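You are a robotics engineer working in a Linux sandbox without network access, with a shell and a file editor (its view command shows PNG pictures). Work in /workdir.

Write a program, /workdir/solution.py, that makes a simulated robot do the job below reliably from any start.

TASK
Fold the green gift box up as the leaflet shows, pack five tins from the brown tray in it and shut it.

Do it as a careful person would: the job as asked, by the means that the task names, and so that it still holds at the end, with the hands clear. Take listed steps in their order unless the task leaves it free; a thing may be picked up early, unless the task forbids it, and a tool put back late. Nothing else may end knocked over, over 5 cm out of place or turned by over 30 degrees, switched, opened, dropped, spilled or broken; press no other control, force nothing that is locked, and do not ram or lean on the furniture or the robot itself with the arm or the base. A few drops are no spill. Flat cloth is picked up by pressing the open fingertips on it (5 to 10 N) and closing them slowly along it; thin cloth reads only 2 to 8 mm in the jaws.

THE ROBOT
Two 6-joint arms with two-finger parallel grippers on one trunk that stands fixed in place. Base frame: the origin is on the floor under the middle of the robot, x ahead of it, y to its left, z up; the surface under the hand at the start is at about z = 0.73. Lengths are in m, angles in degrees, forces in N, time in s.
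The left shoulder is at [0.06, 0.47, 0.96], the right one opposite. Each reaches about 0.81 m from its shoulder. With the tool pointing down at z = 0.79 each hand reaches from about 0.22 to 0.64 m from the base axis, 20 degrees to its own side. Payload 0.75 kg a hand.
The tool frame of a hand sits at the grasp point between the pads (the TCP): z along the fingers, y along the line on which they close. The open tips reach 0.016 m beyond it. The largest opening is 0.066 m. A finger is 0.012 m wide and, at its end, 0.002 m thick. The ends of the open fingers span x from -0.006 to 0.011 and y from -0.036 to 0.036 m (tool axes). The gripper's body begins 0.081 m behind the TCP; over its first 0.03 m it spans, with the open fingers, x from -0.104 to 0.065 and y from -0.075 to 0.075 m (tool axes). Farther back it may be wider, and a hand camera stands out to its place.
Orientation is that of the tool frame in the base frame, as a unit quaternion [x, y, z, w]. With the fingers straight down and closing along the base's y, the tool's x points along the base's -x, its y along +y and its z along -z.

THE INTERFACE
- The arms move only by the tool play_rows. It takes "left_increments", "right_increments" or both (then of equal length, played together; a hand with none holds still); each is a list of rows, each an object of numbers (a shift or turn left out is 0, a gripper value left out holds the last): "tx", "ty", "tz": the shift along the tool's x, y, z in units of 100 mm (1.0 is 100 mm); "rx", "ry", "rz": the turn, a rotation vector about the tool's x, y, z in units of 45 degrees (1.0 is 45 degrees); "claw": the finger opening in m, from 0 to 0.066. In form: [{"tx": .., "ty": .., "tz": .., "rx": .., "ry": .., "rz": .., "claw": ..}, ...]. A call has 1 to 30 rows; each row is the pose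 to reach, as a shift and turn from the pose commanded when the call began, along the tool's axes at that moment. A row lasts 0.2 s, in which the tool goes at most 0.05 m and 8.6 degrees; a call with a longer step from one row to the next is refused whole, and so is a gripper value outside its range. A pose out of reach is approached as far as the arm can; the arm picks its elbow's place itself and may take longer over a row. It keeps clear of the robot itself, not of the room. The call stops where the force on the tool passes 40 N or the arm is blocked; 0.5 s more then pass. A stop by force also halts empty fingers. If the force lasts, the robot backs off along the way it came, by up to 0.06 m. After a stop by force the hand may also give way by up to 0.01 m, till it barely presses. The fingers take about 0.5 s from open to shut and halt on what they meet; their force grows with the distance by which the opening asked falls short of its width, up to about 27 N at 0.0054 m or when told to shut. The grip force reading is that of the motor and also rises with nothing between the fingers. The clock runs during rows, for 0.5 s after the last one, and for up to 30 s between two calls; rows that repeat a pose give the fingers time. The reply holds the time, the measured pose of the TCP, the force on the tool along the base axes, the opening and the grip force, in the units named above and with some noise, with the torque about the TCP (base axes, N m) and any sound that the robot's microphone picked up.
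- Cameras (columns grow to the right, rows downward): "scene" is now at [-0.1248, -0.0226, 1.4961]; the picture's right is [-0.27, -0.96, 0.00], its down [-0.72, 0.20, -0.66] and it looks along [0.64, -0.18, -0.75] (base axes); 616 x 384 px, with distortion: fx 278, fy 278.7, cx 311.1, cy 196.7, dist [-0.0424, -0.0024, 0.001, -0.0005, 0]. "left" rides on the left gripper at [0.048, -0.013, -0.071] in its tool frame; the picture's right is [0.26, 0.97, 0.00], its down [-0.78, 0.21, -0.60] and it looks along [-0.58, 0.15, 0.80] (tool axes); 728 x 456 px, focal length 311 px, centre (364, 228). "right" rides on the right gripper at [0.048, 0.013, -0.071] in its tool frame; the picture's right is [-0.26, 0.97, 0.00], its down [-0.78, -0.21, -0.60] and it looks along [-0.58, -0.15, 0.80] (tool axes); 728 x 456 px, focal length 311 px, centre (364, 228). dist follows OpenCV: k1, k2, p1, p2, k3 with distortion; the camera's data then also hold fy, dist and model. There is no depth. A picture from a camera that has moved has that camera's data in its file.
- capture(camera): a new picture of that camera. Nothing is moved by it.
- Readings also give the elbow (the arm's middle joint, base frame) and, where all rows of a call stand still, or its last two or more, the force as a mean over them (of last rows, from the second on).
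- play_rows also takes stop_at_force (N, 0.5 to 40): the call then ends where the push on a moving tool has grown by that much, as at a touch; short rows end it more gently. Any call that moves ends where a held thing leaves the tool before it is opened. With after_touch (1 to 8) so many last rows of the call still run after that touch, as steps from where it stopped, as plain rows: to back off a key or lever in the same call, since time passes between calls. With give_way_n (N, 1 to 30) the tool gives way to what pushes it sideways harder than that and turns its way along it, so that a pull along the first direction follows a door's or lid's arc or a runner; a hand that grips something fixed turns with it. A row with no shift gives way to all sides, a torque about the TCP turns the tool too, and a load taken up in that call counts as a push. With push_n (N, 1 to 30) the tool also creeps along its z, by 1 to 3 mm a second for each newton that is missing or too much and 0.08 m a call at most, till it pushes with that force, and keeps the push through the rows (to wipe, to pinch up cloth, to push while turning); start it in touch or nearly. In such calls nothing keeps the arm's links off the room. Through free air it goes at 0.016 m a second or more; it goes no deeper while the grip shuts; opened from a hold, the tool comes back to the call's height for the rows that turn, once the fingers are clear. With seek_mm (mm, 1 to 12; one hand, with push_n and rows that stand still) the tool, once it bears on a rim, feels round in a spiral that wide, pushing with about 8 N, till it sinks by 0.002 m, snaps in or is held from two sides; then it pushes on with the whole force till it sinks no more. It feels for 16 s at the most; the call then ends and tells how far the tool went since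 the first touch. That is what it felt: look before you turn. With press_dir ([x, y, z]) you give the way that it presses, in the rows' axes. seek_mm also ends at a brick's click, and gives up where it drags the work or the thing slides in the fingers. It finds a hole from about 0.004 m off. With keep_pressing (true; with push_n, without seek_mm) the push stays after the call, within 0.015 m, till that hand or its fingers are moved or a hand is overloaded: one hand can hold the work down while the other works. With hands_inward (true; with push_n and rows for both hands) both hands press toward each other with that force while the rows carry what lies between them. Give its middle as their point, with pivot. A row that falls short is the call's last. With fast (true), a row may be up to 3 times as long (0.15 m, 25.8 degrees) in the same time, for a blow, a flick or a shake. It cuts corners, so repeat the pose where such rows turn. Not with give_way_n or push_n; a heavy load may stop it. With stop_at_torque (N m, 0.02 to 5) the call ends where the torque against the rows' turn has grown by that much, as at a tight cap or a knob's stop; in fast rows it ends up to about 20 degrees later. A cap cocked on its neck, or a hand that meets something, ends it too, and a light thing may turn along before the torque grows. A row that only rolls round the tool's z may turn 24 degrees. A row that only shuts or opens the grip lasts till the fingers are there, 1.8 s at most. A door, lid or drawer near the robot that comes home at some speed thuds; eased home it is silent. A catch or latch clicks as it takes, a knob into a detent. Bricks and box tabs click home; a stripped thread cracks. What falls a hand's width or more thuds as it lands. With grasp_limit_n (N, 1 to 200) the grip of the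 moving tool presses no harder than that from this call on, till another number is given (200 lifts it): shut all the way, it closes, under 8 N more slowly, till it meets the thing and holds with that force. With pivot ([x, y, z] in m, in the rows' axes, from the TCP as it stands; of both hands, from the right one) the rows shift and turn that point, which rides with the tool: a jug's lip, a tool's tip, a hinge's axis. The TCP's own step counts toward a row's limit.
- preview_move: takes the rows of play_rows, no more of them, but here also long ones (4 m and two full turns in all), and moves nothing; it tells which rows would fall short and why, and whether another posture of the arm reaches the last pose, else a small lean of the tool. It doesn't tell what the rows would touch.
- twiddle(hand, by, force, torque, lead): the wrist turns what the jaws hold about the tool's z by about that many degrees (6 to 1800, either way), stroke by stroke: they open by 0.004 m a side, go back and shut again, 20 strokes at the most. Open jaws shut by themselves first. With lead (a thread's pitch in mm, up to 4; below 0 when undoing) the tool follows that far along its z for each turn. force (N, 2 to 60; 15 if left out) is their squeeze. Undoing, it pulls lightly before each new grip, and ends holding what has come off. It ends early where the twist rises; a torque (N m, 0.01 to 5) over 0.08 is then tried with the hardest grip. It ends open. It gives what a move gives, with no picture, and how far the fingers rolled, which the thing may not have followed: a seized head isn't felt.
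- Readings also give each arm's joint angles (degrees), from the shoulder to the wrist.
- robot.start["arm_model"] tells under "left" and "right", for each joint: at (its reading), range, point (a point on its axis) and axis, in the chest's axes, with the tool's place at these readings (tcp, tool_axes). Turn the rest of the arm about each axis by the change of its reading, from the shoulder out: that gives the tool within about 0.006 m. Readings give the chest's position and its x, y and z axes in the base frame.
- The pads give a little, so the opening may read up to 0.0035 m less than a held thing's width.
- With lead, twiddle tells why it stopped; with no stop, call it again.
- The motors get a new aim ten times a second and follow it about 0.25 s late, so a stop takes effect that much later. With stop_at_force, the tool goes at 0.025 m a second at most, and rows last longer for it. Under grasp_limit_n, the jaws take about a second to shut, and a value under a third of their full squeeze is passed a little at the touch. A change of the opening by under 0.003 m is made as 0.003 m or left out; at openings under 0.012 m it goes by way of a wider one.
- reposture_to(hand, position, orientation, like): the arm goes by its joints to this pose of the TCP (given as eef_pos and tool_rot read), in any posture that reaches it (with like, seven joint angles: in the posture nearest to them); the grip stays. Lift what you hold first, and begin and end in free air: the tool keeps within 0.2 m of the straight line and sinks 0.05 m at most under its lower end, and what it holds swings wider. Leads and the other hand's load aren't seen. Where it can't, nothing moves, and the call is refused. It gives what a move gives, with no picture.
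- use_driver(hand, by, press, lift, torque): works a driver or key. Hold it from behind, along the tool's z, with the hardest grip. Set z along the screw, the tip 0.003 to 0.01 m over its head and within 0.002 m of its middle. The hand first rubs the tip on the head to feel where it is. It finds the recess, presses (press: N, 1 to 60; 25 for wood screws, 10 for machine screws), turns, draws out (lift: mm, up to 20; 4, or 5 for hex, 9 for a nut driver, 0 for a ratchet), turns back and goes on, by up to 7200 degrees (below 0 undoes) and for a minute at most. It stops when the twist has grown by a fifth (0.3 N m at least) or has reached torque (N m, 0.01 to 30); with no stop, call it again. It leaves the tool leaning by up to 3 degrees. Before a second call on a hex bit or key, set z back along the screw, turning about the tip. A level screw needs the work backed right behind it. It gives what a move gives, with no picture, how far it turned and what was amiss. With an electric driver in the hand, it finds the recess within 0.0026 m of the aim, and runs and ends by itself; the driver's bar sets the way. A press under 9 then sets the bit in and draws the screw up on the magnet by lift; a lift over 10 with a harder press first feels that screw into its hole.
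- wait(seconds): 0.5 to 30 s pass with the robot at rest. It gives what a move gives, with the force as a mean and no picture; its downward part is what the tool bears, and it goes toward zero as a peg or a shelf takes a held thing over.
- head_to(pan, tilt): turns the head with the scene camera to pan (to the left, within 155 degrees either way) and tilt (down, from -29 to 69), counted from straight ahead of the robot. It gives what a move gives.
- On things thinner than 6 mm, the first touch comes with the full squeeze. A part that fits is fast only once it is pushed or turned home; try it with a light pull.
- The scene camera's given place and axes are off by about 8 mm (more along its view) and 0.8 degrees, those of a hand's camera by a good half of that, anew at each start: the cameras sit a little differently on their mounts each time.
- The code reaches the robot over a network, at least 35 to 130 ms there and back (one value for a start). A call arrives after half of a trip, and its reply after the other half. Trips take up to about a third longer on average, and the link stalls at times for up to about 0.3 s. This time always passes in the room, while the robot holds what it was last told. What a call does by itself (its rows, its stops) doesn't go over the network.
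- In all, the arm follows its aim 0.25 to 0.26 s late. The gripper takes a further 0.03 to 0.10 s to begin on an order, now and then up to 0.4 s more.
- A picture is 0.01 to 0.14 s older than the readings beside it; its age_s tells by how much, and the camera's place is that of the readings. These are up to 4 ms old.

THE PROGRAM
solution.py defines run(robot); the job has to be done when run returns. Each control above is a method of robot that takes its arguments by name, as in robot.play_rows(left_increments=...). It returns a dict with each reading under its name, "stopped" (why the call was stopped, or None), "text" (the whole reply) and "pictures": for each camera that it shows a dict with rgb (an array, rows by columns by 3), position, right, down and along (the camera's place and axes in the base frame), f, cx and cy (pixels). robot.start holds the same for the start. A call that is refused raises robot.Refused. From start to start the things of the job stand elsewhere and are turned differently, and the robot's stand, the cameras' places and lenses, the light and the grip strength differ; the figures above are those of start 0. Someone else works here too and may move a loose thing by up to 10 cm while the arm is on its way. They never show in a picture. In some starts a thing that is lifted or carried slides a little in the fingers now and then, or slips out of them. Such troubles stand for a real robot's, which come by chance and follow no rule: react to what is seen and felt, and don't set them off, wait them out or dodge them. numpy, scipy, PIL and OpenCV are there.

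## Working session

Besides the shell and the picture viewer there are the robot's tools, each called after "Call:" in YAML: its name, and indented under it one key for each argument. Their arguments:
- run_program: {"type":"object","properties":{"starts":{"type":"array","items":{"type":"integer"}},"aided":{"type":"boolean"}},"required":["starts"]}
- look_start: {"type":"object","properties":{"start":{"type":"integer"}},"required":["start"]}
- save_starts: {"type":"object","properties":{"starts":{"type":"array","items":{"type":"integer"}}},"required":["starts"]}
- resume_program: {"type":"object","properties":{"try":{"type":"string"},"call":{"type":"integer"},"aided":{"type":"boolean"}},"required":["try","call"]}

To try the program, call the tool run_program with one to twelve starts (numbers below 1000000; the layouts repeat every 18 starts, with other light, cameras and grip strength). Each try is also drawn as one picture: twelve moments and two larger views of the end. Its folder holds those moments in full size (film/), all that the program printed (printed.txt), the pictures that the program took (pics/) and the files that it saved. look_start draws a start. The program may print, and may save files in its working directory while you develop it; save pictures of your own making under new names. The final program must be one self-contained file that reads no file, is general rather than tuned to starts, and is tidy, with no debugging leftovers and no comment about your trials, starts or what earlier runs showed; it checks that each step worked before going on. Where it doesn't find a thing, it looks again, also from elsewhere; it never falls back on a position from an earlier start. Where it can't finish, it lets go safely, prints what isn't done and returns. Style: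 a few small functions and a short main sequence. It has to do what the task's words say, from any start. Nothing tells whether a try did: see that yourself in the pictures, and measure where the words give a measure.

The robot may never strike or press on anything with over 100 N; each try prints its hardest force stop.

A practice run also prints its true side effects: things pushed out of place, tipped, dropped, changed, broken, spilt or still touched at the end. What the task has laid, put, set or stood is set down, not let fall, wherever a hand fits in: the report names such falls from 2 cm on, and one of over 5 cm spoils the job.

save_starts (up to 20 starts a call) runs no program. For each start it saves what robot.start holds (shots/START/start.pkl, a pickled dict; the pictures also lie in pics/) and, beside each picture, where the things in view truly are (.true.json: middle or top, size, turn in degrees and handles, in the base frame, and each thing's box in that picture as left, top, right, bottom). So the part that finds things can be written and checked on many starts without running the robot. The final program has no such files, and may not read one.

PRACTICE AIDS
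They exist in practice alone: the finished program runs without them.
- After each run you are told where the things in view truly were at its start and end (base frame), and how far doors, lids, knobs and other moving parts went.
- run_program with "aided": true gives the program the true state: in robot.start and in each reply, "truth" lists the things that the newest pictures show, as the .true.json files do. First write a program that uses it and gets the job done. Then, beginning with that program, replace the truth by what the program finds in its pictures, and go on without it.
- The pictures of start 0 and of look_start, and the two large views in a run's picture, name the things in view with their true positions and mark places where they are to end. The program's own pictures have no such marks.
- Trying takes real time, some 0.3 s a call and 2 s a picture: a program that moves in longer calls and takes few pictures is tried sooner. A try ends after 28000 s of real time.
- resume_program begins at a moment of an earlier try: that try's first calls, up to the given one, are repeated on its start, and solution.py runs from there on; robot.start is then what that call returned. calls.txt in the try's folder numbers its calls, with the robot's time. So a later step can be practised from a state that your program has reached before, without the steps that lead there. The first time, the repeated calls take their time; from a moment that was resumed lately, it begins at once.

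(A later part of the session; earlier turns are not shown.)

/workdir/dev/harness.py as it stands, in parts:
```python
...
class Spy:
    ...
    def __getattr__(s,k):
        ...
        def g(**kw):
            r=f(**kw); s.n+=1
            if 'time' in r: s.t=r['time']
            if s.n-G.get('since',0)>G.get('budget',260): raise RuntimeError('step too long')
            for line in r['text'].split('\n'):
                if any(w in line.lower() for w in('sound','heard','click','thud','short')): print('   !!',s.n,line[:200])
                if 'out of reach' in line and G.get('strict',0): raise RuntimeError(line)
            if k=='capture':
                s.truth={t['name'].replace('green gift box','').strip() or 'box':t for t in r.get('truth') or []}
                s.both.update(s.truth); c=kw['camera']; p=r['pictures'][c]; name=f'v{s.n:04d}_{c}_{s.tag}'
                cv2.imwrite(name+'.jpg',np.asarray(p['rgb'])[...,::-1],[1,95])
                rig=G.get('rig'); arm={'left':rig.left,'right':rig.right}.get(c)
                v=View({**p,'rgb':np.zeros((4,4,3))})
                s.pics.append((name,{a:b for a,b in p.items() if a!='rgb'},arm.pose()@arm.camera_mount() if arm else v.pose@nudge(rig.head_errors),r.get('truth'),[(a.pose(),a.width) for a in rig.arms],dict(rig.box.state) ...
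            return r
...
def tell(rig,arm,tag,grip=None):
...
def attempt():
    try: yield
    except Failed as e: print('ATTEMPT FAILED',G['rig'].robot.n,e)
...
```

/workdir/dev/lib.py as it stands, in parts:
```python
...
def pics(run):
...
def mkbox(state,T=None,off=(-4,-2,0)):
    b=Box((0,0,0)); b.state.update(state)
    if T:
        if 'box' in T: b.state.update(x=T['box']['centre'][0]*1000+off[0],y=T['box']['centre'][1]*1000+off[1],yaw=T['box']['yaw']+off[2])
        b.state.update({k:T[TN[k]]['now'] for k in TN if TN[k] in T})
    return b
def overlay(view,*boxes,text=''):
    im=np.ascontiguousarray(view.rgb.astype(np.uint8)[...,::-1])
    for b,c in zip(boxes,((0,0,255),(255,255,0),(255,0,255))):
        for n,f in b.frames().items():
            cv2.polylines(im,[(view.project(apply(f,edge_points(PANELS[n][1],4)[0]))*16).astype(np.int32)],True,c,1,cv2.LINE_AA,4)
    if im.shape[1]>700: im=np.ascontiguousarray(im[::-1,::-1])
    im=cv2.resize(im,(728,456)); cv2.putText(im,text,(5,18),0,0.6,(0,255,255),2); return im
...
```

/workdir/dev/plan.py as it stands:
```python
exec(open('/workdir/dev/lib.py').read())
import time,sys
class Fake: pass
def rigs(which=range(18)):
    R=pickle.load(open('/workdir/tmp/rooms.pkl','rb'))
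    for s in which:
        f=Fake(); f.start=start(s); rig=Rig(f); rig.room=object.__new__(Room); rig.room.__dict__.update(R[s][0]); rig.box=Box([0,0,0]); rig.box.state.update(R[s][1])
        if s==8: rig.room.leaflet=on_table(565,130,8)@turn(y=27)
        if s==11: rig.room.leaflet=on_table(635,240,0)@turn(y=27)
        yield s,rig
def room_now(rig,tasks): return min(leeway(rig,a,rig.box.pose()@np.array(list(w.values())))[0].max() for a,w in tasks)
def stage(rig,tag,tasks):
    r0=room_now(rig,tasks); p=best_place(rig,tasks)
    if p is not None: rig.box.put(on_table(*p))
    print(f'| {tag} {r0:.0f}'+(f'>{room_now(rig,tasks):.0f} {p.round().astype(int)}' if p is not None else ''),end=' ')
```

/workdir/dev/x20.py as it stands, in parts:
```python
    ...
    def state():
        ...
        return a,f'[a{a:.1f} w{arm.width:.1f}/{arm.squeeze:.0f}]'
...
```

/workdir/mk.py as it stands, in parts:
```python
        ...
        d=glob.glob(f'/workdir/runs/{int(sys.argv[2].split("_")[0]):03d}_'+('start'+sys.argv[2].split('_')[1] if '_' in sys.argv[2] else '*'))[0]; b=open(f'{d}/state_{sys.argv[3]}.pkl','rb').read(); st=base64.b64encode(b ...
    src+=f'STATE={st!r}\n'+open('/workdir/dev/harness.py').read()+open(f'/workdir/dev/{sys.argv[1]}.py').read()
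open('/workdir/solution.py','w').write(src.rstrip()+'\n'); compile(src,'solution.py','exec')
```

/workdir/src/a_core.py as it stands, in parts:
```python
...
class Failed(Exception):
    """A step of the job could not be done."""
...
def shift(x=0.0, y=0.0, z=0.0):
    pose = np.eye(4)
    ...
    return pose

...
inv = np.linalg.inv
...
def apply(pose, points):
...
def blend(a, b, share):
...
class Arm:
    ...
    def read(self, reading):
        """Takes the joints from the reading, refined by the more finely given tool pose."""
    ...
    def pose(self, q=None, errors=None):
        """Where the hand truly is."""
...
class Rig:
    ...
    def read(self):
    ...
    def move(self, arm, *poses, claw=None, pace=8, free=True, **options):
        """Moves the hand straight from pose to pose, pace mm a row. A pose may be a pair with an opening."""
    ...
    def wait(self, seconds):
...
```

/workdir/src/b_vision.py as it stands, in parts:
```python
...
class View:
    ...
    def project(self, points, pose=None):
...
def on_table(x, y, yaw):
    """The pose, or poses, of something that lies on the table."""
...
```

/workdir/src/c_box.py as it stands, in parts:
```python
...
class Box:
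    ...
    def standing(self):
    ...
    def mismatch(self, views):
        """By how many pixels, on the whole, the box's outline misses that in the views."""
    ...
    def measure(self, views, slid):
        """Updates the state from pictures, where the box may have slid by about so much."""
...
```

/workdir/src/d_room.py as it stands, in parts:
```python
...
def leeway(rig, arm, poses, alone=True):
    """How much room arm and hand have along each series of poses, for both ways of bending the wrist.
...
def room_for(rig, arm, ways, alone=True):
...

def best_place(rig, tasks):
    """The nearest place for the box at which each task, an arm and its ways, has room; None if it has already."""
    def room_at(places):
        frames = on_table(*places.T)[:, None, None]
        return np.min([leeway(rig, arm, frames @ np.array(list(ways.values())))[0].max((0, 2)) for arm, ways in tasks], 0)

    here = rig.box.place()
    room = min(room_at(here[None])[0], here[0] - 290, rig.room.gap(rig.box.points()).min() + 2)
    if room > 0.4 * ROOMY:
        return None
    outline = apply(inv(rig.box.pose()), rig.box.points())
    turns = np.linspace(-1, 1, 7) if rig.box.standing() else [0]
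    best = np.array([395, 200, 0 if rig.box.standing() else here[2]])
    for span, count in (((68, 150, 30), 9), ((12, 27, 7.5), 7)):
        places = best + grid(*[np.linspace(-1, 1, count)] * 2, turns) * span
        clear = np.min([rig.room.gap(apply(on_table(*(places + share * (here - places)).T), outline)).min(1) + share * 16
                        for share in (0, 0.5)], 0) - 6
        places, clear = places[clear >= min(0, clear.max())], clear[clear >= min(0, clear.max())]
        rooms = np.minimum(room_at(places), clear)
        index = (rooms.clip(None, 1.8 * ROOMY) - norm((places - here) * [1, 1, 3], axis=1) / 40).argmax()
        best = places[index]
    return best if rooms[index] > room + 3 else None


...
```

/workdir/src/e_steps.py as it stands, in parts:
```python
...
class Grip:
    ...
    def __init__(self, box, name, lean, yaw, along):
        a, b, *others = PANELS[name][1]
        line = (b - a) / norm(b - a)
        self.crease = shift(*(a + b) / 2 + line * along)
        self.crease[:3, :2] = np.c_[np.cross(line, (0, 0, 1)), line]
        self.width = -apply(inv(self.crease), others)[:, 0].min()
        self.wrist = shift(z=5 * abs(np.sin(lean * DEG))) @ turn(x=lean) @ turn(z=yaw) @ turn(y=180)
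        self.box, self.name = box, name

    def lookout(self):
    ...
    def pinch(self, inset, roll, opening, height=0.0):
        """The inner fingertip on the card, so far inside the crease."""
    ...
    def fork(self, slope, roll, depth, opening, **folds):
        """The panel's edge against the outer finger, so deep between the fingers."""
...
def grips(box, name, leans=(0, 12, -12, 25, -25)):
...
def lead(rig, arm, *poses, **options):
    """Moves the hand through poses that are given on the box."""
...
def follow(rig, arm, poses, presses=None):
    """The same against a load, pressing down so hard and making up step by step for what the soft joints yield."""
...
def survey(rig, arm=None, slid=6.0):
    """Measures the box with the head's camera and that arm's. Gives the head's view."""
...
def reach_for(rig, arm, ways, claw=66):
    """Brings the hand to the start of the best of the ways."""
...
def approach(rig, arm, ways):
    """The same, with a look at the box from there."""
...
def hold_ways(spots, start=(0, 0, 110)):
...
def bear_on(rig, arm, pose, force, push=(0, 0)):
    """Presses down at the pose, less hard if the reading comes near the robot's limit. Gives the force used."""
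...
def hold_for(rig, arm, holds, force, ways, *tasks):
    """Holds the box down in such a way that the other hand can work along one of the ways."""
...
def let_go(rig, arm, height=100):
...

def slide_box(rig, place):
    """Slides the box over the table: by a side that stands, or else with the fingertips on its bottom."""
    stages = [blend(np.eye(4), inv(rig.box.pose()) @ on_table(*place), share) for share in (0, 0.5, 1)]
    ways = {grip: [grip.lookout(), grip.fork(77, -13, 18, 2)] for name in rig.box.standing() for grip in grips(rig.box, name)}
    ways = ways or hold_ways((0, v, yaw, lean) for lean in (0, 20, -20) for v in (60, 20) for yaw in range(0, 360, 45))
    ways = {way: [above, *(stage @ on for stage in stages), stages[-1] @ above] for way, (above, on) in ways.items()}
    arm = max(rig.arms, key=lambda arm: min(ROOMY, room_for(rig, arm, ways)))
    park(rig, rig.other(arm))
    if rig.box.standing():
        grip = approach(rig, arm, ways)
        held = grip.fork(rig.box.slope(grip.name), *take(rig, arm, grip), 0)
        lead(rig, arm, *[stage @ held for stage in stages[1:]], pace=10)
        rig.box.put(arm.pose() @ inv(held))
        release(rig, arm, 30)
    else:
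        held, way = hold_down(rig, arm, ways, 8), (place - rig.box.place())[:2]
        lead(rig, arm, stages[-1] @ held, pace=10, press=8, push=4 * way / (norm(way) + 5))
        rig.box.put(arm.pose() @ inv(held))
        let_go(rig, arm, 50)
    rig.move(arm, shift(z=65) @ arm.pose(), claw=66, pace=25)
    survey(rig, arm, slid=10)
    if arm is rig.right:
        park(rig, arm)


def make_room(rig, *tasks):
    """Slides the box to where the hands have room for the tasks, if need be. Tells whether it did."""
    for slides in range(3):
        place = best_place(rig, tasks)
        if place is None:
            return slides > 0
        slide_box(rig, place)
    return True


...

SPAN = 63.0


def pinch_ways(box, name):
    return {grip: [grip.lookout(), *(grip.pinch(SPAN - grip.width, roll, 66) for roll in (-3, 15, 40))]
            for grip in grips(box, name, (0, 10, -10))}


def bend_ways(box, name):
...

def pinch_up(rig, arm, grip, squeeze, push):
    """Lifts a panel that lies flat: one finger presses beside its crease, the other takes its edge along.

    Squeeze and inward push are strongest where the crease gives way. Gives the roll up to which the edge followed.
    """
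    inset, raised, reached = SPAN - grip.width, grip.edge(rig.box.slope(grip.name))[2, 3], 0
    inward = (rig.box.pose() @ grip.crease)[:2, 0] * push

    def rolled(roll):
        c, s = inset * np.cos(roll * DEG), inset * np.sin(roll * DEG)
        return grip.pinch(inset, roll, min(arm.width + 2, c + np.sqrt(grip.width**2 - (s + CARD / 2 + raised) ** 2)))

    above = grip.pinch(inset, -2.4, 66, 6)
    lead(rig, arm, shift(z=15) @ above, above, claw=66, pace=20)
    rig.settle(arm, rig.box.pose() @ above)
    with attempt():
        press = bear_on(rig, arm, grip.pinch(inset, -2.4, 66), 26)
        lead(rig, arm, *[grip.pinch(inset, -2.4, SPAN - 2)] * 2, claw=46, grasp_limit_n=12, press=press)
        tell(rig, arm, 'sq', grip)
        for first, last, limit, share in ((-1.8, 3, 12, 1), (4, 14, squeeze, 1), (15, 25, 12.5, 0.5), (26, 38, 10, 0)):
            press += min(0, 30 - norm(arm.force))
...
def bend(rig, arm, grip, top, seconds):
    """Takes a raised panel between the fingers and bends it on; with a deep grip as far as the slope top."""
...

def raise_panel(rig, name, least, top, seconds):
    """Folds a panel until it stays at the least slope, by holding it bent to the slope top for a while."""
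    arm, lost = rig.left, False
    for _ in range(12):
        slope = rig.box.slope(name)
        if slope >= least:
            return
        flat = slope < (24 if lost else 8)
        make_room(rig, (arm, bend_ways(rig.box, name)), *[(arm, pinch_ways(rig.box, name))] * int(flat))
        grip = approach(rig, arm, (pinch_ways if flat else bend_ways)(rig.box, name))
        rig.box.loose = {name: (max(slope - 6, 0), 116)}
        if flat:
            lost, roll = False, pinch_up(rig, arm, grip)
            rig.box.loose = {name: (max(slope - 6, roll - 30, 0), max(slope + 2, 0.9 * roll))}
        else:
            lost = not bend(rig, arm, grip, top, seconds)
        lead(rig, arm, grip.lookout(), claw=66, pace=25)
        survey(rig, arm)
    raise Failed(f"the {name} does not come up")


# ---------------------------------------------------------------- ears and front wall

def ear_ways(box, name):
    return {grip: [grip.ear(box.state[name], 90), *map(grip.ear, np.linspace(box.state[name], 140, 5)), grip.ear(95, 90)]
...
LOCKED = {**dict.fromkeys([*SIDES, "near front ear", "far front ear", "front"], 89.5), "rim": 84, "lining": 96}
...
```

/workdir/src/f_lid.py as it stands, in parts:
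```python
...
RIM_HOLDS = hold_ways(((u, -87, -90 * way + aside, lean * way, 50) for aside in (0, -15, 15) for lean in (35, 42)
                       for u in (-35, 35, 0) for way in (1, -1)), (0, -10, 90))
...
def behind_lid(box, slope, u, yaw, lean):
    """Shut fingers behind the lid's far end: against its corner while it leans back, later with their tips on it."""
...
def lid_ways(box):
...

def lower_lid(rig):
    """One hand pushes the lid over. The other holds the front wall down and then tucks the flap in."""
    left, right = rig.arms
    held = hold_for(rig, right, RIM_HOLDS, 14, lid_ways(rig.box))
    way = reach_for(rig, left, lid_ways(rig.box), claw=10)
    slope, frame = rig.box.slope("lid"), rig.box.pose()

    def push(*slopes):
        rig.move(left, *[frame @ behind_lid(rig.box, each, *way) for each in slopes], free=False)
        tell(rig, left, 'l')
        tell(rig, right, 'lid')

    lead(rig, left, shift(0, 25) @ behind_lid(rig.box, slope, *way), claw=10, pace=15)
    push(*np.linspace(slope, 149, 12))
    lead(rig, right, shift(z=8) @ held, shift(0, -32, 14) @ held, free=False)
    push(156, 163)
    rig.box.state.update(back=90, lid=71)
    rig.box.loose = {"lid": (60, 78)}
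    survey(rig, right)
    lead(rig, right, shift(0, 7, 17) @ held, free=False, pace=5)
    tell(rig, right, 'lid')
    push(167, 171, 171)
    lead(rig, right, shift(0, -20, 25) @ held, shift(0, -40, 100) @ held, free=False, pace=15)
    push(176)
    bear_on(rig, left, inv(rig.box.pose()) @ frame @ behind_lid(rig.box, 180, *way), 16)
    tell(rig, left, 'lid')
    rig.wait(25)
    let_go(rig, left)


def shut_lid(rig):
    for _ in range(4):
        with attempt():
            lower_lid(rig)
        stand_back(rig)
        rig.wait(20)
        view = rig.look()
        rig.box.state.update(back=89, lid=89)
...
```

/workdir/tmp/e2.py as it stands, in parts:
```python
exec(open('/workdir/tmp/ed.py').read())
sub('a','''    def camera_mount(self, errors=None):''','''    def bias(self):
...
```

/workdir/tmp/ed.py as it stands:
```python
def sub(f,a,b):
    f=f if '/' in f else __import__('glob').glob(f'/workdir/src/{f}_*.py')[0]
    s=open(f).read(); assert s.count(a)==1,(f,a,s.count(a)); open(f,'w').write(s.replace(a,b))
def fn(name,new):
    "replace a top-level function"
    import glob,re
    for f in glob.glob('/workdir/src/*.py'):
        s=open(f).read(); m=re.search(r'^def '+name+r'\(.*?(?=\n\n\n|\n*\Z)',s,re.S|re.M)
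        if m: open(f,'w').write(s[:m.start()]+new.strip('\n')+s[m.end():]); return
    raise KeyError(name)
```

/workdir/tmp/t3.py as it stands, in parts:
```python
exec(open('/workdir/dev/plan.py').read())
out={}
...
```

```bash
cd /workdir && python3 - <<'EOF'
exec(open('/workdir/tmp/ed.py').read())
sub('e','''SPAN = 63.0
''','''SPAN = 63.0
# Ways to pinch, tried in turn: the roll at which both fingertips touch down, the squeeze and the inward push.
PINCHES = [(-2.3, 14.5, 3), (-2.7, 16.5, 6), (-2.0, 13.5, 0), (-2.4, 15.5, 8), (-3.0, 14, 2), (-2.1, 18, 4), (-2.5, 11.5, 0)]
''')
sub('e','def pinch_up(rig, arm, grip, squeeze, push):','def pinch_up(rig, arm, grip, level, squeeze, push):')
sub('e','''    Squeeze and inward push are strongest where the crease gives way. Gives the roll up to which the edge followed.
''','''    The arm helps only with a push towards its shoulder, since one away from it unloads the fingers.
    Gives the roll up to which the edge stayed on the finger.
''')
sub('e','''    inward = (rig.box.pose() @ grip.crease)[:2, 0] * push
''','''    inward = (rig.box.pose() @ grip.crease)[:2, 0]
    inward *= push * (inward @ [np.cos(arm.q[0]), np.sin(arm.q[0])] < -0.2)
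''')
s=open('src/e_steps.py').read(); assert s.count('inset, -2.4,')==3; open('src/e_steps.py','w').write(s.replace('inset, -2.4,','inset, level,'))
fn('pinch_ways','''def pinch_ways(box, name, tried=()):
    return {grip: [grip.lookout(), *(grip.pinch(SPAN - grip.width, roll, 66) for roll in (-3, 15, 40))]
            for grip in grips(box, name, (0, 8, -8)) if grip.way not in tried}
''')
sub('e','self.box, self.name = box, name','self.box, self.name, self.way = box, name, (lean, yaw, along)')
fn('raise_panel','''def raise_panel(rig, name, least, top, seconds):
    """Folds a panel until it stays at the least slope, by holding it bent to the slope top for a while."""
    arm, box, lost, tried = rig.left, rig.box, False, []
    for _ in range(16):
        slope = box.slope(name)
        if slope >= least:
            return
        if slope < (24 if lost else 8):
            make_room(rig, (arm, bend_ways(box, name)), (arm, pinch_ways(box, name)))
            others = pinch_ways(box, name, tried[-6:])
            grip = approach(rig, arm, others if room_for(rig, arm, others) > 0 else pinch_ways(box, name))
            box.loose = {name: (0, 40)}
            lost, roll = False, pinch_up(rig, arm, grip, *PINCHES[len(tried) % len(PINCHES)])
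            box.loose = {name: (max(slope - 6, roll - 30, 0), max(slope + 2, 0.9 * roll + 2))}
            tried.append(grip.way)
        else:
            make_room(rig, (arm, bend_ways(box, name)))
            grip = approach(rig, arm, bend_ways(box, name))
            box.loose = {name: (max(slope - 6, 0), 116)}
            lost = not bend(rig, arm, grip, top, seconds)
        lead(rig, arm, grip.lookout(), claw=66, pace=25)
        survey(rig, arm)
    raise Failed(f"the {name} does not come up")
''')
sub('e','''def slide_box(rig, place):
    """Slides the box over the table: by a side that stands, or else with the fingertips on its bottom."""
    stages = [blend(np.eye(4), inv(rig.box.pose()) @ on_table(*place), share) for share in (0, 0.5, 1)]
    ways = {grip: [grip.lookout(), grip.fork(77, -13, 18, 2)] for name in rig.box.standing() for grip in grips(rig.box, name)}
    ways = ways or hold_ways((0, v, yaw, lean) for lean in (0, 20, -20) for v in (60, 20) for yaw in range(0, 360, 45))
    ways = {way: [above, *(stage @ on for stage in stages), stages[-1] @ above] for way, (above, on) in ways.items()}
''','''def slide_holds(box):
    """Holds for sliding the box: on a side that stands, or else with the fingertips on its bottom."""
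    holds = {grip: [grip.lookout(), grip.fork(77, -13, 18, 2)] for name in box.standing() for grip in grips(box, name)}
    return holds or hold_ways((0, v, yaw, lean) for lean in (0, 20, -20) for v in (60, 20) for yaw in range(0, 360, 45))


def slide_box(rig, place):
    stages = [blend(np.eye(4), inv(rig.box.pose()) @ on_table(*place), share) for share in (0, 0.5, 1)]
    ways = {way: [above, *(stage @ on for stage in stages), stages[-1] @ above]
            for way, (above, on) in slide_holds(rig.box).items()}
''')
sub('e','best_place(rig, tasks)','best_place(rig, tasks, slide_holds(rig.box))')
sub('d','''def best_place(rig, tasks):
    """The nearest place for the box at which each task, an arm and its ways, has room; None if it has already."""
    def room_at(places):
        frames = on_table(*places.T)[:, None, None]
        return np.min([leeway(rig, arm, frames @ np.array(list(ways.values())))[0].max((0, 2)) for arm, ways in tasks], 0)

''','''def best_place(rig, tasks, holds):
    """The nearest place for the box at which each task, an arm and its ways, has room; None if it has already.

    A hand has to be able to slide the box there by one of the holds.
    """
    def rooms_at(places, arm, ways):
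        return leeway(rig, arm, on_table(*places.T)[:, None, None] @ np.array(list(ways.values())))[0]

    def room_at(places):
        return np.min([rooms_at(places, *task).max((0, 2)) for task in tasks], 0)

    def room_to(places):
        return np.max([np.minimum(rooms_at(here[None], arm, holds), rooms_at(places, arm, holds)) for arm in rig.arms], (0, 1, 3))

''')
sub('d','rooms = np.minimum(room_at(places), clear)','rooms = np.min([room_at(places), 3 * room_to(places) + 12, clear], 0)')
fn('lower_lid','''def lower_lid(rig):
    """One hand pushes the lid over. The other holds the front wall down and then tucks the flap in."""
    left, right = rig.arms
    held = hold_for(rig, right, RIM_HOLDS, 14, lid_ways(rig.box))
    way = reach_for(rig, left, lid_ways(rig.box), claw=10)
    slope, frame = rig.box.slope("lid"), rig.box.pose()

    def push(*slopes):
        """Tells whether the lid went along."""
        with attempt():
            rig.move(left, *[frame @ behind_lid(rig.box, each, *way) for each in slopes], free=False)
        tell(rig, left, 'l')
        tell(rig, right, 'lid')
        return left.pose()[2, 3] < (frame @ behind_lid(rig.box, slopes[-1], *way))[2, 3] + 8

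    lead(rig, left, shift(0, 25) @ behind_lid(rig.box, slope, *way), claw=10, pace=15)
    push(*np.linspace(slope, 149, 12))
    for depth in (9, 12, 15, 12):
        lead(rig, right, shift(0, -3, 10) @ held, shift(0, -32, 14) @ held, free=False)
        push(156, 162)
        rig.box.state.update(back=90, lid=71)
        rig.box.loose = {"lid": (60, 78)}
        with attempt():
            survey(rig, right)
        follow(rig, right, [shift(0, depth, 16) @ held] * 3)
        if push(167, 171, 173):
            break
        push(156)
    else:
        raise Failed("the flap does not go in")
    lead(rig, right, shift(0, -20, 22) @ held, shift(0, -40, 100) @ held, free=False, pace=15)
    push(176)
    bear_on(rig, left, inv(rig.box.pose()) @ frame @ behind_lid(rig.box, 180, *way), 16)
    tell(rig, left, 'lid')
    rig.wait(25)
    let_go(rig, left)
''')
sub('/workdir/dev/plan.py','best_place(rig,tasks)','best_place(rig,tasks,slide_holds(rig.box))')
sub('/workdir/dev/harness.py',"G.get('budget',260)","G.get('budget',380)")
EOF
cat dev/lib.py | head -40; python3 mk.py all; (python3 tmp/t3.py 7 0 9 14 16 5 1 2 3 > tmp/p1.txt 2>&1 &  python3 tmp/t3.py 4 6 8 10 11 12 13 15 17 > tmp/p2.txt 2>&1; wait); cat tmp/p1.txt tmp/p2.txt | sed 's/crest \(-\?[0-9]*\) ([^)]*)/crest \1/'
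```

```text
import glob,pickle,json
exec(''.join(open(f).read() for f in sorted(glob.glob('/workdir/src/*.py'))))
np.set_printoptions(suppress=True,linewidth=200,precision=1)
def start(s): return pickle.load(open(f'/workdir/shots/{s}/start.pkl','rb'))
def things(s):
    T={}
    for f in glob.glob(f'/workdir/shots/{s}/pics/*.true.json'):
        for t in json.load(open(f))['things']:
            if t['name']=='tin': T.setdefault('tins',set()).add(tuple(t['centre']))
            else: T.setdefault(t['name'],t)
    return T
TN={'front':'front wall','rim':'wall top','lining':'inner wall','back':'back wall','lid':'lid','flap':'lid flap'}
for _a,_b in(('near','left'),('far','right')):
    for _n in('side','front ear','back ear'): TN[f'{_a} {_n}']=f'{_b} {_n}'
    TN[f'{_a} wing']=f'{_b} lid wing'
BIAS=np.zeros(3)
def pics(run):
    d=glob.glob(f'/workdir/runs/{run}*')[0]; out={}
    for name,cam,pose,truth,arms,state,ask in pickle.load(open(d+'/pics.pkl','rb')):
        T={t['name'].replace('green gift box','').strip() or 'box':t for t in truth or []}
        def load(name=name,cam=cam,pose=pose):
            v=View({**cam,'rgb':cv2.imread(f'{d}/{name}.jpg')[...,::-1]}); v.pose=pose
            if 'scene' in name: v.hide(PLATE-BIAS)
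            return v
        out[int(name[1:5])]=dict(name=name,load=load,T=T,truth=truth,arms=arms,state=state,ask=ask)
    return out
def mkbox(state,T=None,off=(-4,-2,0)):
    b=Box((0,0,0)); b.state.update(state)
    if T:
        if 'box' in T: b.state.update(x=T['box']['centre'][0]*1000+off[0],y=T['box']['centre'][1]*1000+off[1],yaw=T['box']['yaw']+off[2])
        b.state.update({k:T[TN[k]]['now'] for k in TN if TN[k] in T})
    return b
def overlay(view,*boxes,text=''):
    im=np.ascontiguousarray(view.rgb.astype(np.uint8)[...,::-1])
    for b,c in zip(boxes,((0,0,255),(255,255,0),(255,0,255))):
        for n,f in b.frames().items():
            cv2.polylines(im,[(view.project(apply(f,edge_points(PANELS[n][1],4)[0]))*16).astype(np.int32)],True,c,1,cv2.LINE_AA,4)
    if im.shape[1]>700: im=np.ascontiguousarray(im[::-1,::-1])
    im=cv2.resize(im,(728,456)); cv2.putText(im,text,(5,18),0,0.6,(0,255,255),2); return im
def montage(ims,cols=3,sc=0.66):
7 | ns 7 | fs -4>18 [336 286  17] | e -7>7 [382 266 -10] | e 4 | e 7 | e 7 | ll 9 | curl -106>1 [315 182  22] crest 21 | fw -15>18 [400 154  28] | nw -36>11 [467 209  27] | ff 16 | back -103>6 [315 116  15] (10) | lid 19>19 [331 125   8] (23) 13
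0 | fs -2>14 [319 284 -11] | ns -34>12 [387 294 -13] | e 3>8 [370 248 -13] | e -1>10 [378 228  -3] | e 2>12 [315 228   5] | e 12 | ll 3>18 [332 286 -18] | curl -124>6 [349 134  18] crest 11 | fw 11 | nw -36>9 [356 125  -8] | ff 18 | back 0>13 [319  60  -8] (11) | lid 22 (20) 10
9 | fs 15>16 [315 341   4] | ns -34>7 [373 286 -15] | e 5 | e -1>4 [386 264 -13] | e -15>6 [361 275 -13] | e 6 | ll 13 | curl -114>-1 [315 173  10] crest 11 | fw -5>13 [332 312 -13] | nw 8 | ff 15 | back -133>4 [315 125   5] (18) | lid 18 (15) 5
14 | fs 14 | ns -16>18 [383 322  38] | e -118>10 [407 191   2] | e 10 | e -23>12 [315 228   5] | e 12 | ll 3>17 [315 377  10] | curl -165>12 [340 116  35] crest 19 | fw -11>18 [391 116  25] | nw -37>10 [438 144   7] | ff 16 | back -20>16 [327  23 -15] (7) | lid 17 (20) 13
16 | fs -14>17 [315 284   2] | ns -34>11 [315 340  35] | e -73>8 [383 200   2] | e 8 | e -13>12 [315 228   5] | e 12 | ll 3>17 [331 264 -20] | curl -106>12 [315 116  22] crest 11 | fw -15>17 [361 125  20] | nw -36>9 [356 125  -8] | ff 18 | back 0>15 [323  50  -8] (9) | lid 22 (20) 10
5 | fs 19 | ns 12 | e -61>7 [382 266 -10] | e 4 | e 7 | e 7 | ll 9 | curl -106>1 [323 182  22] crest 21 | fw -13>18 [434 200  35] | nw -11>11 [459 227  22] | ff 16 | back -108>5 [315 107 -32] (24) | lid 7 (29) 9
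1 | ns 11 | fs 5 | e 4 | e -1>9 [408 228  -8] | e -8>12 [315 228   5] | e 12 | ll 3>18 [332 286 -18] | curl -124>8 [315 154  30] crest 18 | fw -28>18 [387 134  22] | nw -36>11 [463 209  25] | ff 16 | back -98>12 [315  78  10] (12) | lid 21 (13) 13
2 | fs 21 | ns -34>18 [349 359  38] | e -123>10 [424 200  -5] | e 10 | e -33>12 [315 228   8] | e 12 | ll 2>18 [332 284 -18] | curl -123>12 [340 116  35] crest 19 | fw -11>18 [391 116  25] | nw -37>10 [454 144  10] | ff 15 | back -30>13 [353  50  -8] (7) | lid 20 (20) 14
3 | ns -2>4 [404 154  -3] | fs -1>18 [349 190  22] | e -7>18 [417  88  -3] | e 10 | e -99>12 [315 228   5] | e 12 | ll 3>18 [315 359  -3] | curl -168>16 [340  78  25] crest 11 | fw -5>18 [383  88  20] | nw -36>10 [454 136  10] | ff 14 | back -22>17 [319  23 -18] (18) | lid 14 (20) 13
4 | ns 12 | fs -1>18 [386 256  32] | e -47>5 [383 227   7] | e 5 | e 1>11 [332 238   2] | e 11 | ll 4>18 [332 294 -15] | curl -131>5 [332 162  35] crest 17 | fw -18>18 [400 154  30] | nw -38>11 [467 209  27] | ff 16 | back -103>12 [315  78  10] (12) | lid 21 (13) 11
6 | fs 10 | ns 8 | e -0>16 [434  50  -5] | e 3>16 [400 134   2] | e -53>12 [315 228   5] | e 12 | ll 3>17 [365 377   7] | curl -180>16 [340  78  25] crest 11 | fw -5>18 [383  88  20] | nw -36>10 [455 134  10] | ff 14 | back -22>17 [319  23 -18] (18) | lid 14 (20) 14
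8 | fs 5 | ns -2>14 [366 228  35] | e -29>17 [421  32  10] | e -13>17 [386 125   0] | e -50>12 [315 228   5] | e 12 | ll 3>18 [332 286 -18] | curl -124>16 [353  70  25] crest 11 | fw 5 | nw -38>10 [454 136  10] | ff 14 | back -22>16 [353  23 -13] (7) | lid 18 (18) 12
10 | fs 8 | ns -26>18 [383 322  38] | e -118>11 [424 191  -3] | e 11 | e -38>12 [315 228   5] | e 12 | ll 3>15 [349 246 -25] | curl -98>13 [383  88  32] crest 12 | fw 14 | nw -38>11 [475 136  27] | ff 12 | back -50>16 [327  32 -15] (7) | lid 16 (21) 12
11 | fs 8 | ns 6 | e -1>8 [395 238 -10] | e 8 | e 0>12 [315 228   5] | e 12 | ll 3>18 [332 286 -18] | curl -124>6 [315 162  30] crest 18 | fw -28>18 [391 143  25] | nw -36>11 [467 209  27] | ff 16 | back -103>10 [315  88  10] (12) | lid 20 (12) 12
12 | fs 3>15 [315 266  -5] | ns -34>17 [349 350  38] | e -116>7 [374 257 -10] | e 1>8 [383 256  -8] | e 5 | e 8 | ll 6 | curl -92>7 [404 107  38] crest 13 | fw 17 | nw -36>10 [454 136  10] | ff 14 | back -22>6 [361  88 -10] (9) | lid 20 (14) 9
13 | ns -8>11 [378 266 -19] | fs 4 | e 5 | e -1>17 [383 125   0] | e -48>12 [315 228   5] | e 12 | ll 3>18 [332 286 -18] | curl -124>16 [353  70  25] crest 11 | fw 5 | nw -38>10 [454 136  10] | ff 14 | back -22>17 [319  23 -18] (18) | lid 14 (20) 14
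15 | ns -1>5 [399 190  -4] | fs 3>18 [352 200  22] | e -5>13 [412 154   2] | e 13 | e -50>12 [315 228   5] | e 12 | ll 3>18 [315 377   5] | curl -172>14 [344  88  28] crest 11 | fw -4>18 [383  88  20] | nw -36>9 [356 107  -8] | ff 18 | back 4>17 [319  23 -18] (18) | lid 14 (20) 12
17 | ns 7 | fs 1>18 [390 256  32] | e -50>10 [424 200  -5] | e 11 | e -33>12 [315 228   5] | e 12 | ll 3>18 [332 286 -18] | curl -124>10 [315 125  25] crest 11 | fw -20>18 [383 125  20] | nw -36>10 [454 136  10] | ff 14 | back -22>15 [323  41 -10] (7) | lid 20 (20) 16
```

```bash
cd /workdir && cat > tmp/t20.py <<'EOF'
exec(open('/workdir/dev/lib.py').read())
ims=[]
for run,n in (('060_start3',845),('060_start9',669),('060_start12',715),('060_start17',856),('060_start17',823),('060_start1/',707),('060_start1/',741)):
    P=pics(run.rstrip('/')) if not run.endswith('/') else None
    if P is None:
        g=glob.glob; glob.glob=lambda p:[f'/workdir/runs/{run}']; P=pics(run); glob.glob=g
    p=P[n]; v=p['load'](); b=mkbox(p['state']); b.locked=LOCKED
    if run.endswith('/'): b=mkbox(P[698 if n==707 else 732]['state']); b.locked=LOCKED
    b.state.update(back=89,lid=89); b.measure([v],10); m1=b.mismatch([v]); s1=b.slope('lid')
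    out=[]
    for lid in (84,80,76):
        c=mkbox(b.state); c.locked={**LOCKED,'lid':0,'back':0}; c.state['lid']=lid; c.measure([v],6); out.append(round(c.mismatch([v]),1))
    c=mkbox(b.state); c.locked=LOCKED; c.loose={'back':(10,90),'lid':(0,90)}; c.measure([v],10)
    print(run,n,round(m1,2),round(s1),out,'loose',round(c.mismatch([v]),2),round(c.state['back']),round(c.state['lid']))
    im=overlay(v,b); x,y=(v.project(apply(b.pose(),[(0,0,25)]))[0]*728/616).astype(int); card=cv2.cvtColor(cv2.resize(((v.card+1)*127).astype(np.uint8),(728,456)),8)
    ims.append(cv2.resize(np.vstack([im[y-70:y+70,x-70:x+70],card[y-70:y+70,x-70:x+70]]),None,fx=1.9,fy=1.9))
cv2.imwrite('/workdir/tmp/a.jpg',np.hstack(ims))
EOF
python3 tmp/t20.py
```

```text
060_start3 845 0.93 179 [np.float64(1.0), np.float64(1.1), np.float64(1.1)] loose 0.87 90 86
060_start9 669 2.42 179 [np.float64(1.1), np.float64(1.1), np.float64(1.3)] loose 1.02 90 86
060_start12 715 1.13 180 [np.float64(1.0), np.float64(1.0), np.float64(1.3)] loose 0.96 90 85
060_start17 856 1.93 180 [np.float64(1.3), np.float64(1.2), np.float64(1.3)] loose 1.06 90 86
060_start17 823 1.71 180 [np.float64(2.0), np.float64(1.7), np.float64(4.1)] loose 1.1 90 86
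060_start1/ 707 8.07 180 [np.float64(8.8), np.float64(10.8), np.float64(13.2)] loose 0.94 15 52
060_start1/ 741 5.25 179 [np.float64(4.3), np.float64(3.7), np.float64(4.5)] loose 1.39 35 80
```

View /workdir/tmp/a.jpg

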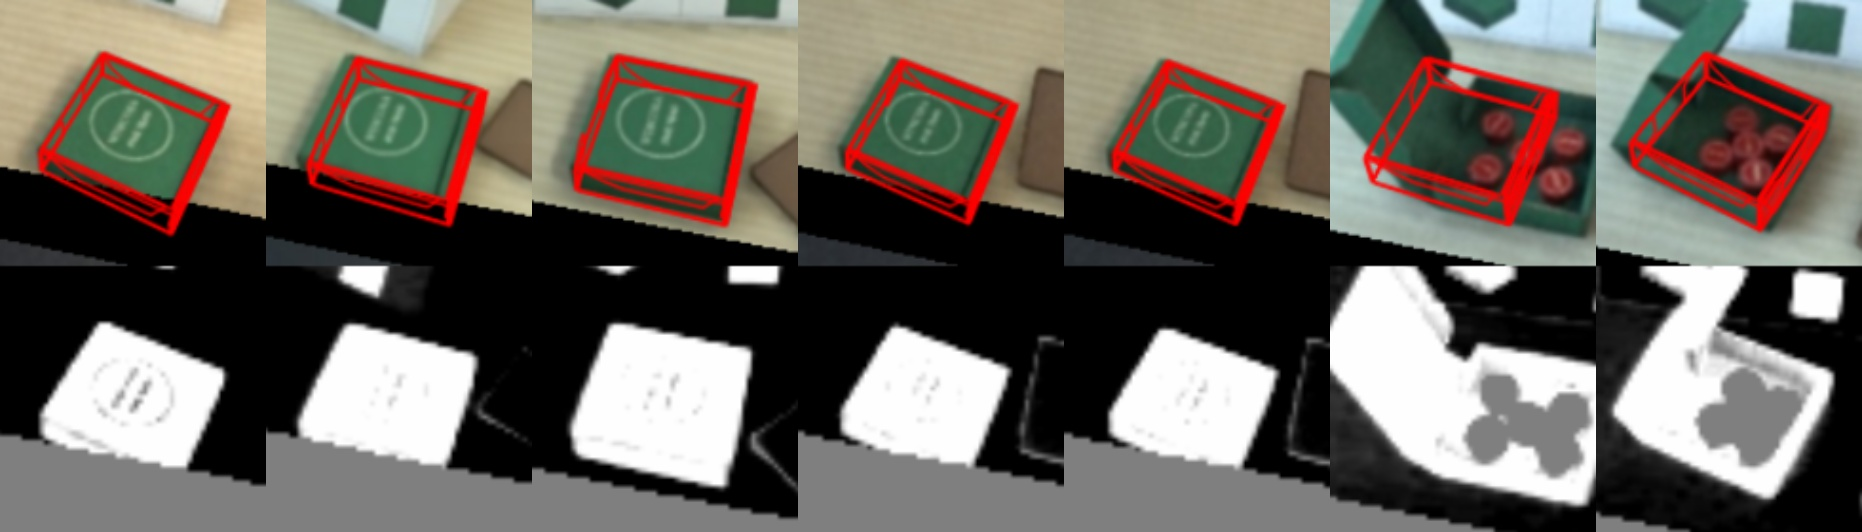

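```bash
cd /workdir && ls && wc -l src/*.py && cat mk.py && cat src/f_lid.py
```

```text
br.sh
dev
mk.py
old
pics
runs
sh.sh
shots
sm.sh
solution.py
src
start0
tmp
  352 src/a_core.py
  179 src/b_vision.py
  179 src/c_box.py
  213 src/d_room.py
  524 src/e_steps.py
  112 src/f_lid.py
  166 src/g_tins.py
  103 src/h_setup.py
 1828 total
import sys,glob,base64,pickle
src=''.join(open(f).read() for f in sorted(glob.glob('/workdir/src/*.py')))
if len(sys.argv)>1:
    st=''
    if len(sys.argv)>2:
        d=glob.glob(f'/workdir/runs/{int(sys.argv[2].split("_")[0]):03d}_'+('start'+sys.argv[2].split('_')[1] if '_' in sys.argv[2] else '*'))[0]; b=open(f'{d}/state_{sys.argv[3]}.pkl','rb').read(); st=base64.b64encode(b).decode(); print('resume',d.split('/')[-1],pickle.loads(b)['n'])
    src+=f'STATE={st!r}\n'+open('/workdir/dev/harness.py').read()+open(f'/workdir/dev/{sys.argv[1]}.py').read()
open('/workdir/solution.py','w').write(src.rstrip()+'\n'); compile(src,'solution.py','exec')

# ---------------------------------------------------------------- back wall and lid

BOTTOM_HOLDS = hold_ways((u, -33, -90 * way + aside, lean * way) for aside in (0, -20, 20) for u in (-35, 0)
                         for way, lean in ((1, 18), (-1, 18), (1, 8), (-1, 8)))
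RIM_HOLDS = hold_ways(((u, -87, -90 * way + aside, lean * way, 50) for aside in (0, -15, 15) for lean in (35, 42)
                       for u in (-35, 35, 0) for way in (1, -1)), (0, -10, 90))


def back_ways(box):
    wings = [Grip(box, name, lean * far, yaw, along * far) for name, far in (("far wing", 1), ("near wing", -1))
             for lean in (42, 32) for along in (0, 22) for yaw in (90, -90)]
    return {grip: [grip.lookout(), *(grip.fork(90, 0, 18, 2, back=back) for back in (box.state["back"], 30, 55, 75))]
            for grip in wings}


def raise_back(rig):
    """Lifts the lid by a wing, so that the back wall comes up, while the other hand holds the bottom down."""
    arm = rig.left
    for _ in range(4):
        if rig.box.slope("lid") > 20:
            return
        hold_for(rig, rig.right, BOTTOM_HOLDS, 18, back_ways(rig.box))
        grip = approach(rig, arm, back_ways(rig.box))
        rig.box.loose = {"back": (0, 60), "lid": (-10, 40)}
        take(rig, arm, grip)
        if arm.holds():
            follow(rig, arm, [grip.fork(90, 0, 18, 2, back=back) for back in np.linspace(rig.box.state["back"], 75, 7)[1:]])
            rig.wait(15)
            lead(rig, arm, *[grip.fork(90, 0, 18, 2, back=back) for back in (65, 55, 45)], free=False)
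            rig.box.state["back"] = 40
        release(rig, arm, 30)
        rig.move(arm, shift(z=50) @ arm.pose(), claw=66, pace=25)
        let_go(rig, rig.right, 120)
        survey(rig, rig.right)
    raise Failed("the back wall does not come up")


def behind_lid(box, slope, u, yaw, lean):
    """Shut fingers behind the lid's far end: against its corner while it leans back, later with their tips on it."""
    def outside(along):
        return apply(box.frame("lid", {"back": min(slope, 90), "lid": max(slope - 90, 0)}), (u, 141.5 + along, 0))

    tilt, face = abs(lean) * DEG, (90 - abs(lean) + (11 if lean > 0 else 20)) * DEG
    touch = outside(174) - 24 * np.array([0, np.cos(face), np.sin(face)]) if slope * DEG < face else outside(150)
    middle = touch + 5 * np.array([0, np.cos(tilt), -np.sin(tilt)]) * np.clip((180 - abs(lean) - slope) / 20, -1, 1)
    return shift(*middle) @ turn(z=yaw) @ turn(y=180 + lean)


def lid_ways(box):
    slope = box.slope("lid")
    return {way: [shift(0, 25, 60) @ behind_lid(box, slope, *way),
                  *(behind_lid(box, each, *way) for each in np.linspace(slope, 180, 7))]
            for way in ((u, 90 * way, lean * way) for lean in (22, 32, 12) for u in (30, -30, 55) for way in (1, -1))}


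def lower_lid(rig):
    """One hand pushes the lid over. The other holds the front wall down and then tucks the flap in."""
    left, right = rig.arms
    held = hold_for(rig, right, RIM_HOLDS, 14, lid_ways(rig.box))
    way = reach_for(rig, left, lid_ways(rig.box), claw=10)
    slope, frame = rig.box.slope("lid"), rig.box.pose()

    def push(*slopes):
        """Tells whether the lid went along."""
        with attempt():
            rig.move(left, *[frame @ behind_lid(rig.box, each, *way) for each in slopes], free=False)
        tell(rig, left, 'l')
        tell(rig, right, 'lid')
        return left.pose()[2, 3] < (frame @ behind_lid(rig.box, slopes[-1], *way))[2, 3] + 8

    lead(rig, left, shift(0, 25) @ behind_lid(rig.box, slope, *way), claw=10, pace=15)
    push(*np.linspace(slope, 149, 12))
    for depth in (9, 12, 15, 12):
        lead(rig, right, shift(0, -3, 10) @ held, shift(0, -32, 14) @ held, free=False)
        push(156, 162)
        rig.box.state.update(back=90, lid=71)
        rig.box.loose = {"lid": (60, 78)}
        with attempt():
            survey(rig, right)
        follow(rig, right, [shift(0, depth, 16) @ held] * 3)
        if push(167, 171, 173):
            break
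        push(156)
    else:
        raise Failed("the flap does not go in")
    lead(rig, right, shift(0, -20, 22) @ held, shift(0, -40, 100) @ held, free=False, pace=15)
    push(176)
    bear_on(rig, left, inv(rig.box.pose()) @ frame @ behind_lid(rig.box, 180, *way), 16)
    tell(rig, left, 'lid')
    rig.wait(25)
    let_go(rig, left)


def shut_lid(rig):
    for _ in range(4):
        with attempt():
            lower_lid(rig)
        stand_back(rig)
        rig.wait(20)
        view = rig.look()
        rig.box.state.update(back=89, lid=89)
        rig.box.measure([view], 10)
        print('  shut?', rig.box.mismatch([view]), rig.box.slope("lid"))
        if rig.box.mismatch([view]) < 1.5 and rig.box.slope("lid") > 173:
            return
        rig.box.state.update(back=55, lid=45)
        rig.box.loose = {"back": (10, 90), "lid": (0, 90)}
        survey(rig)
    raise Failed("the lid does not stay shut")
```

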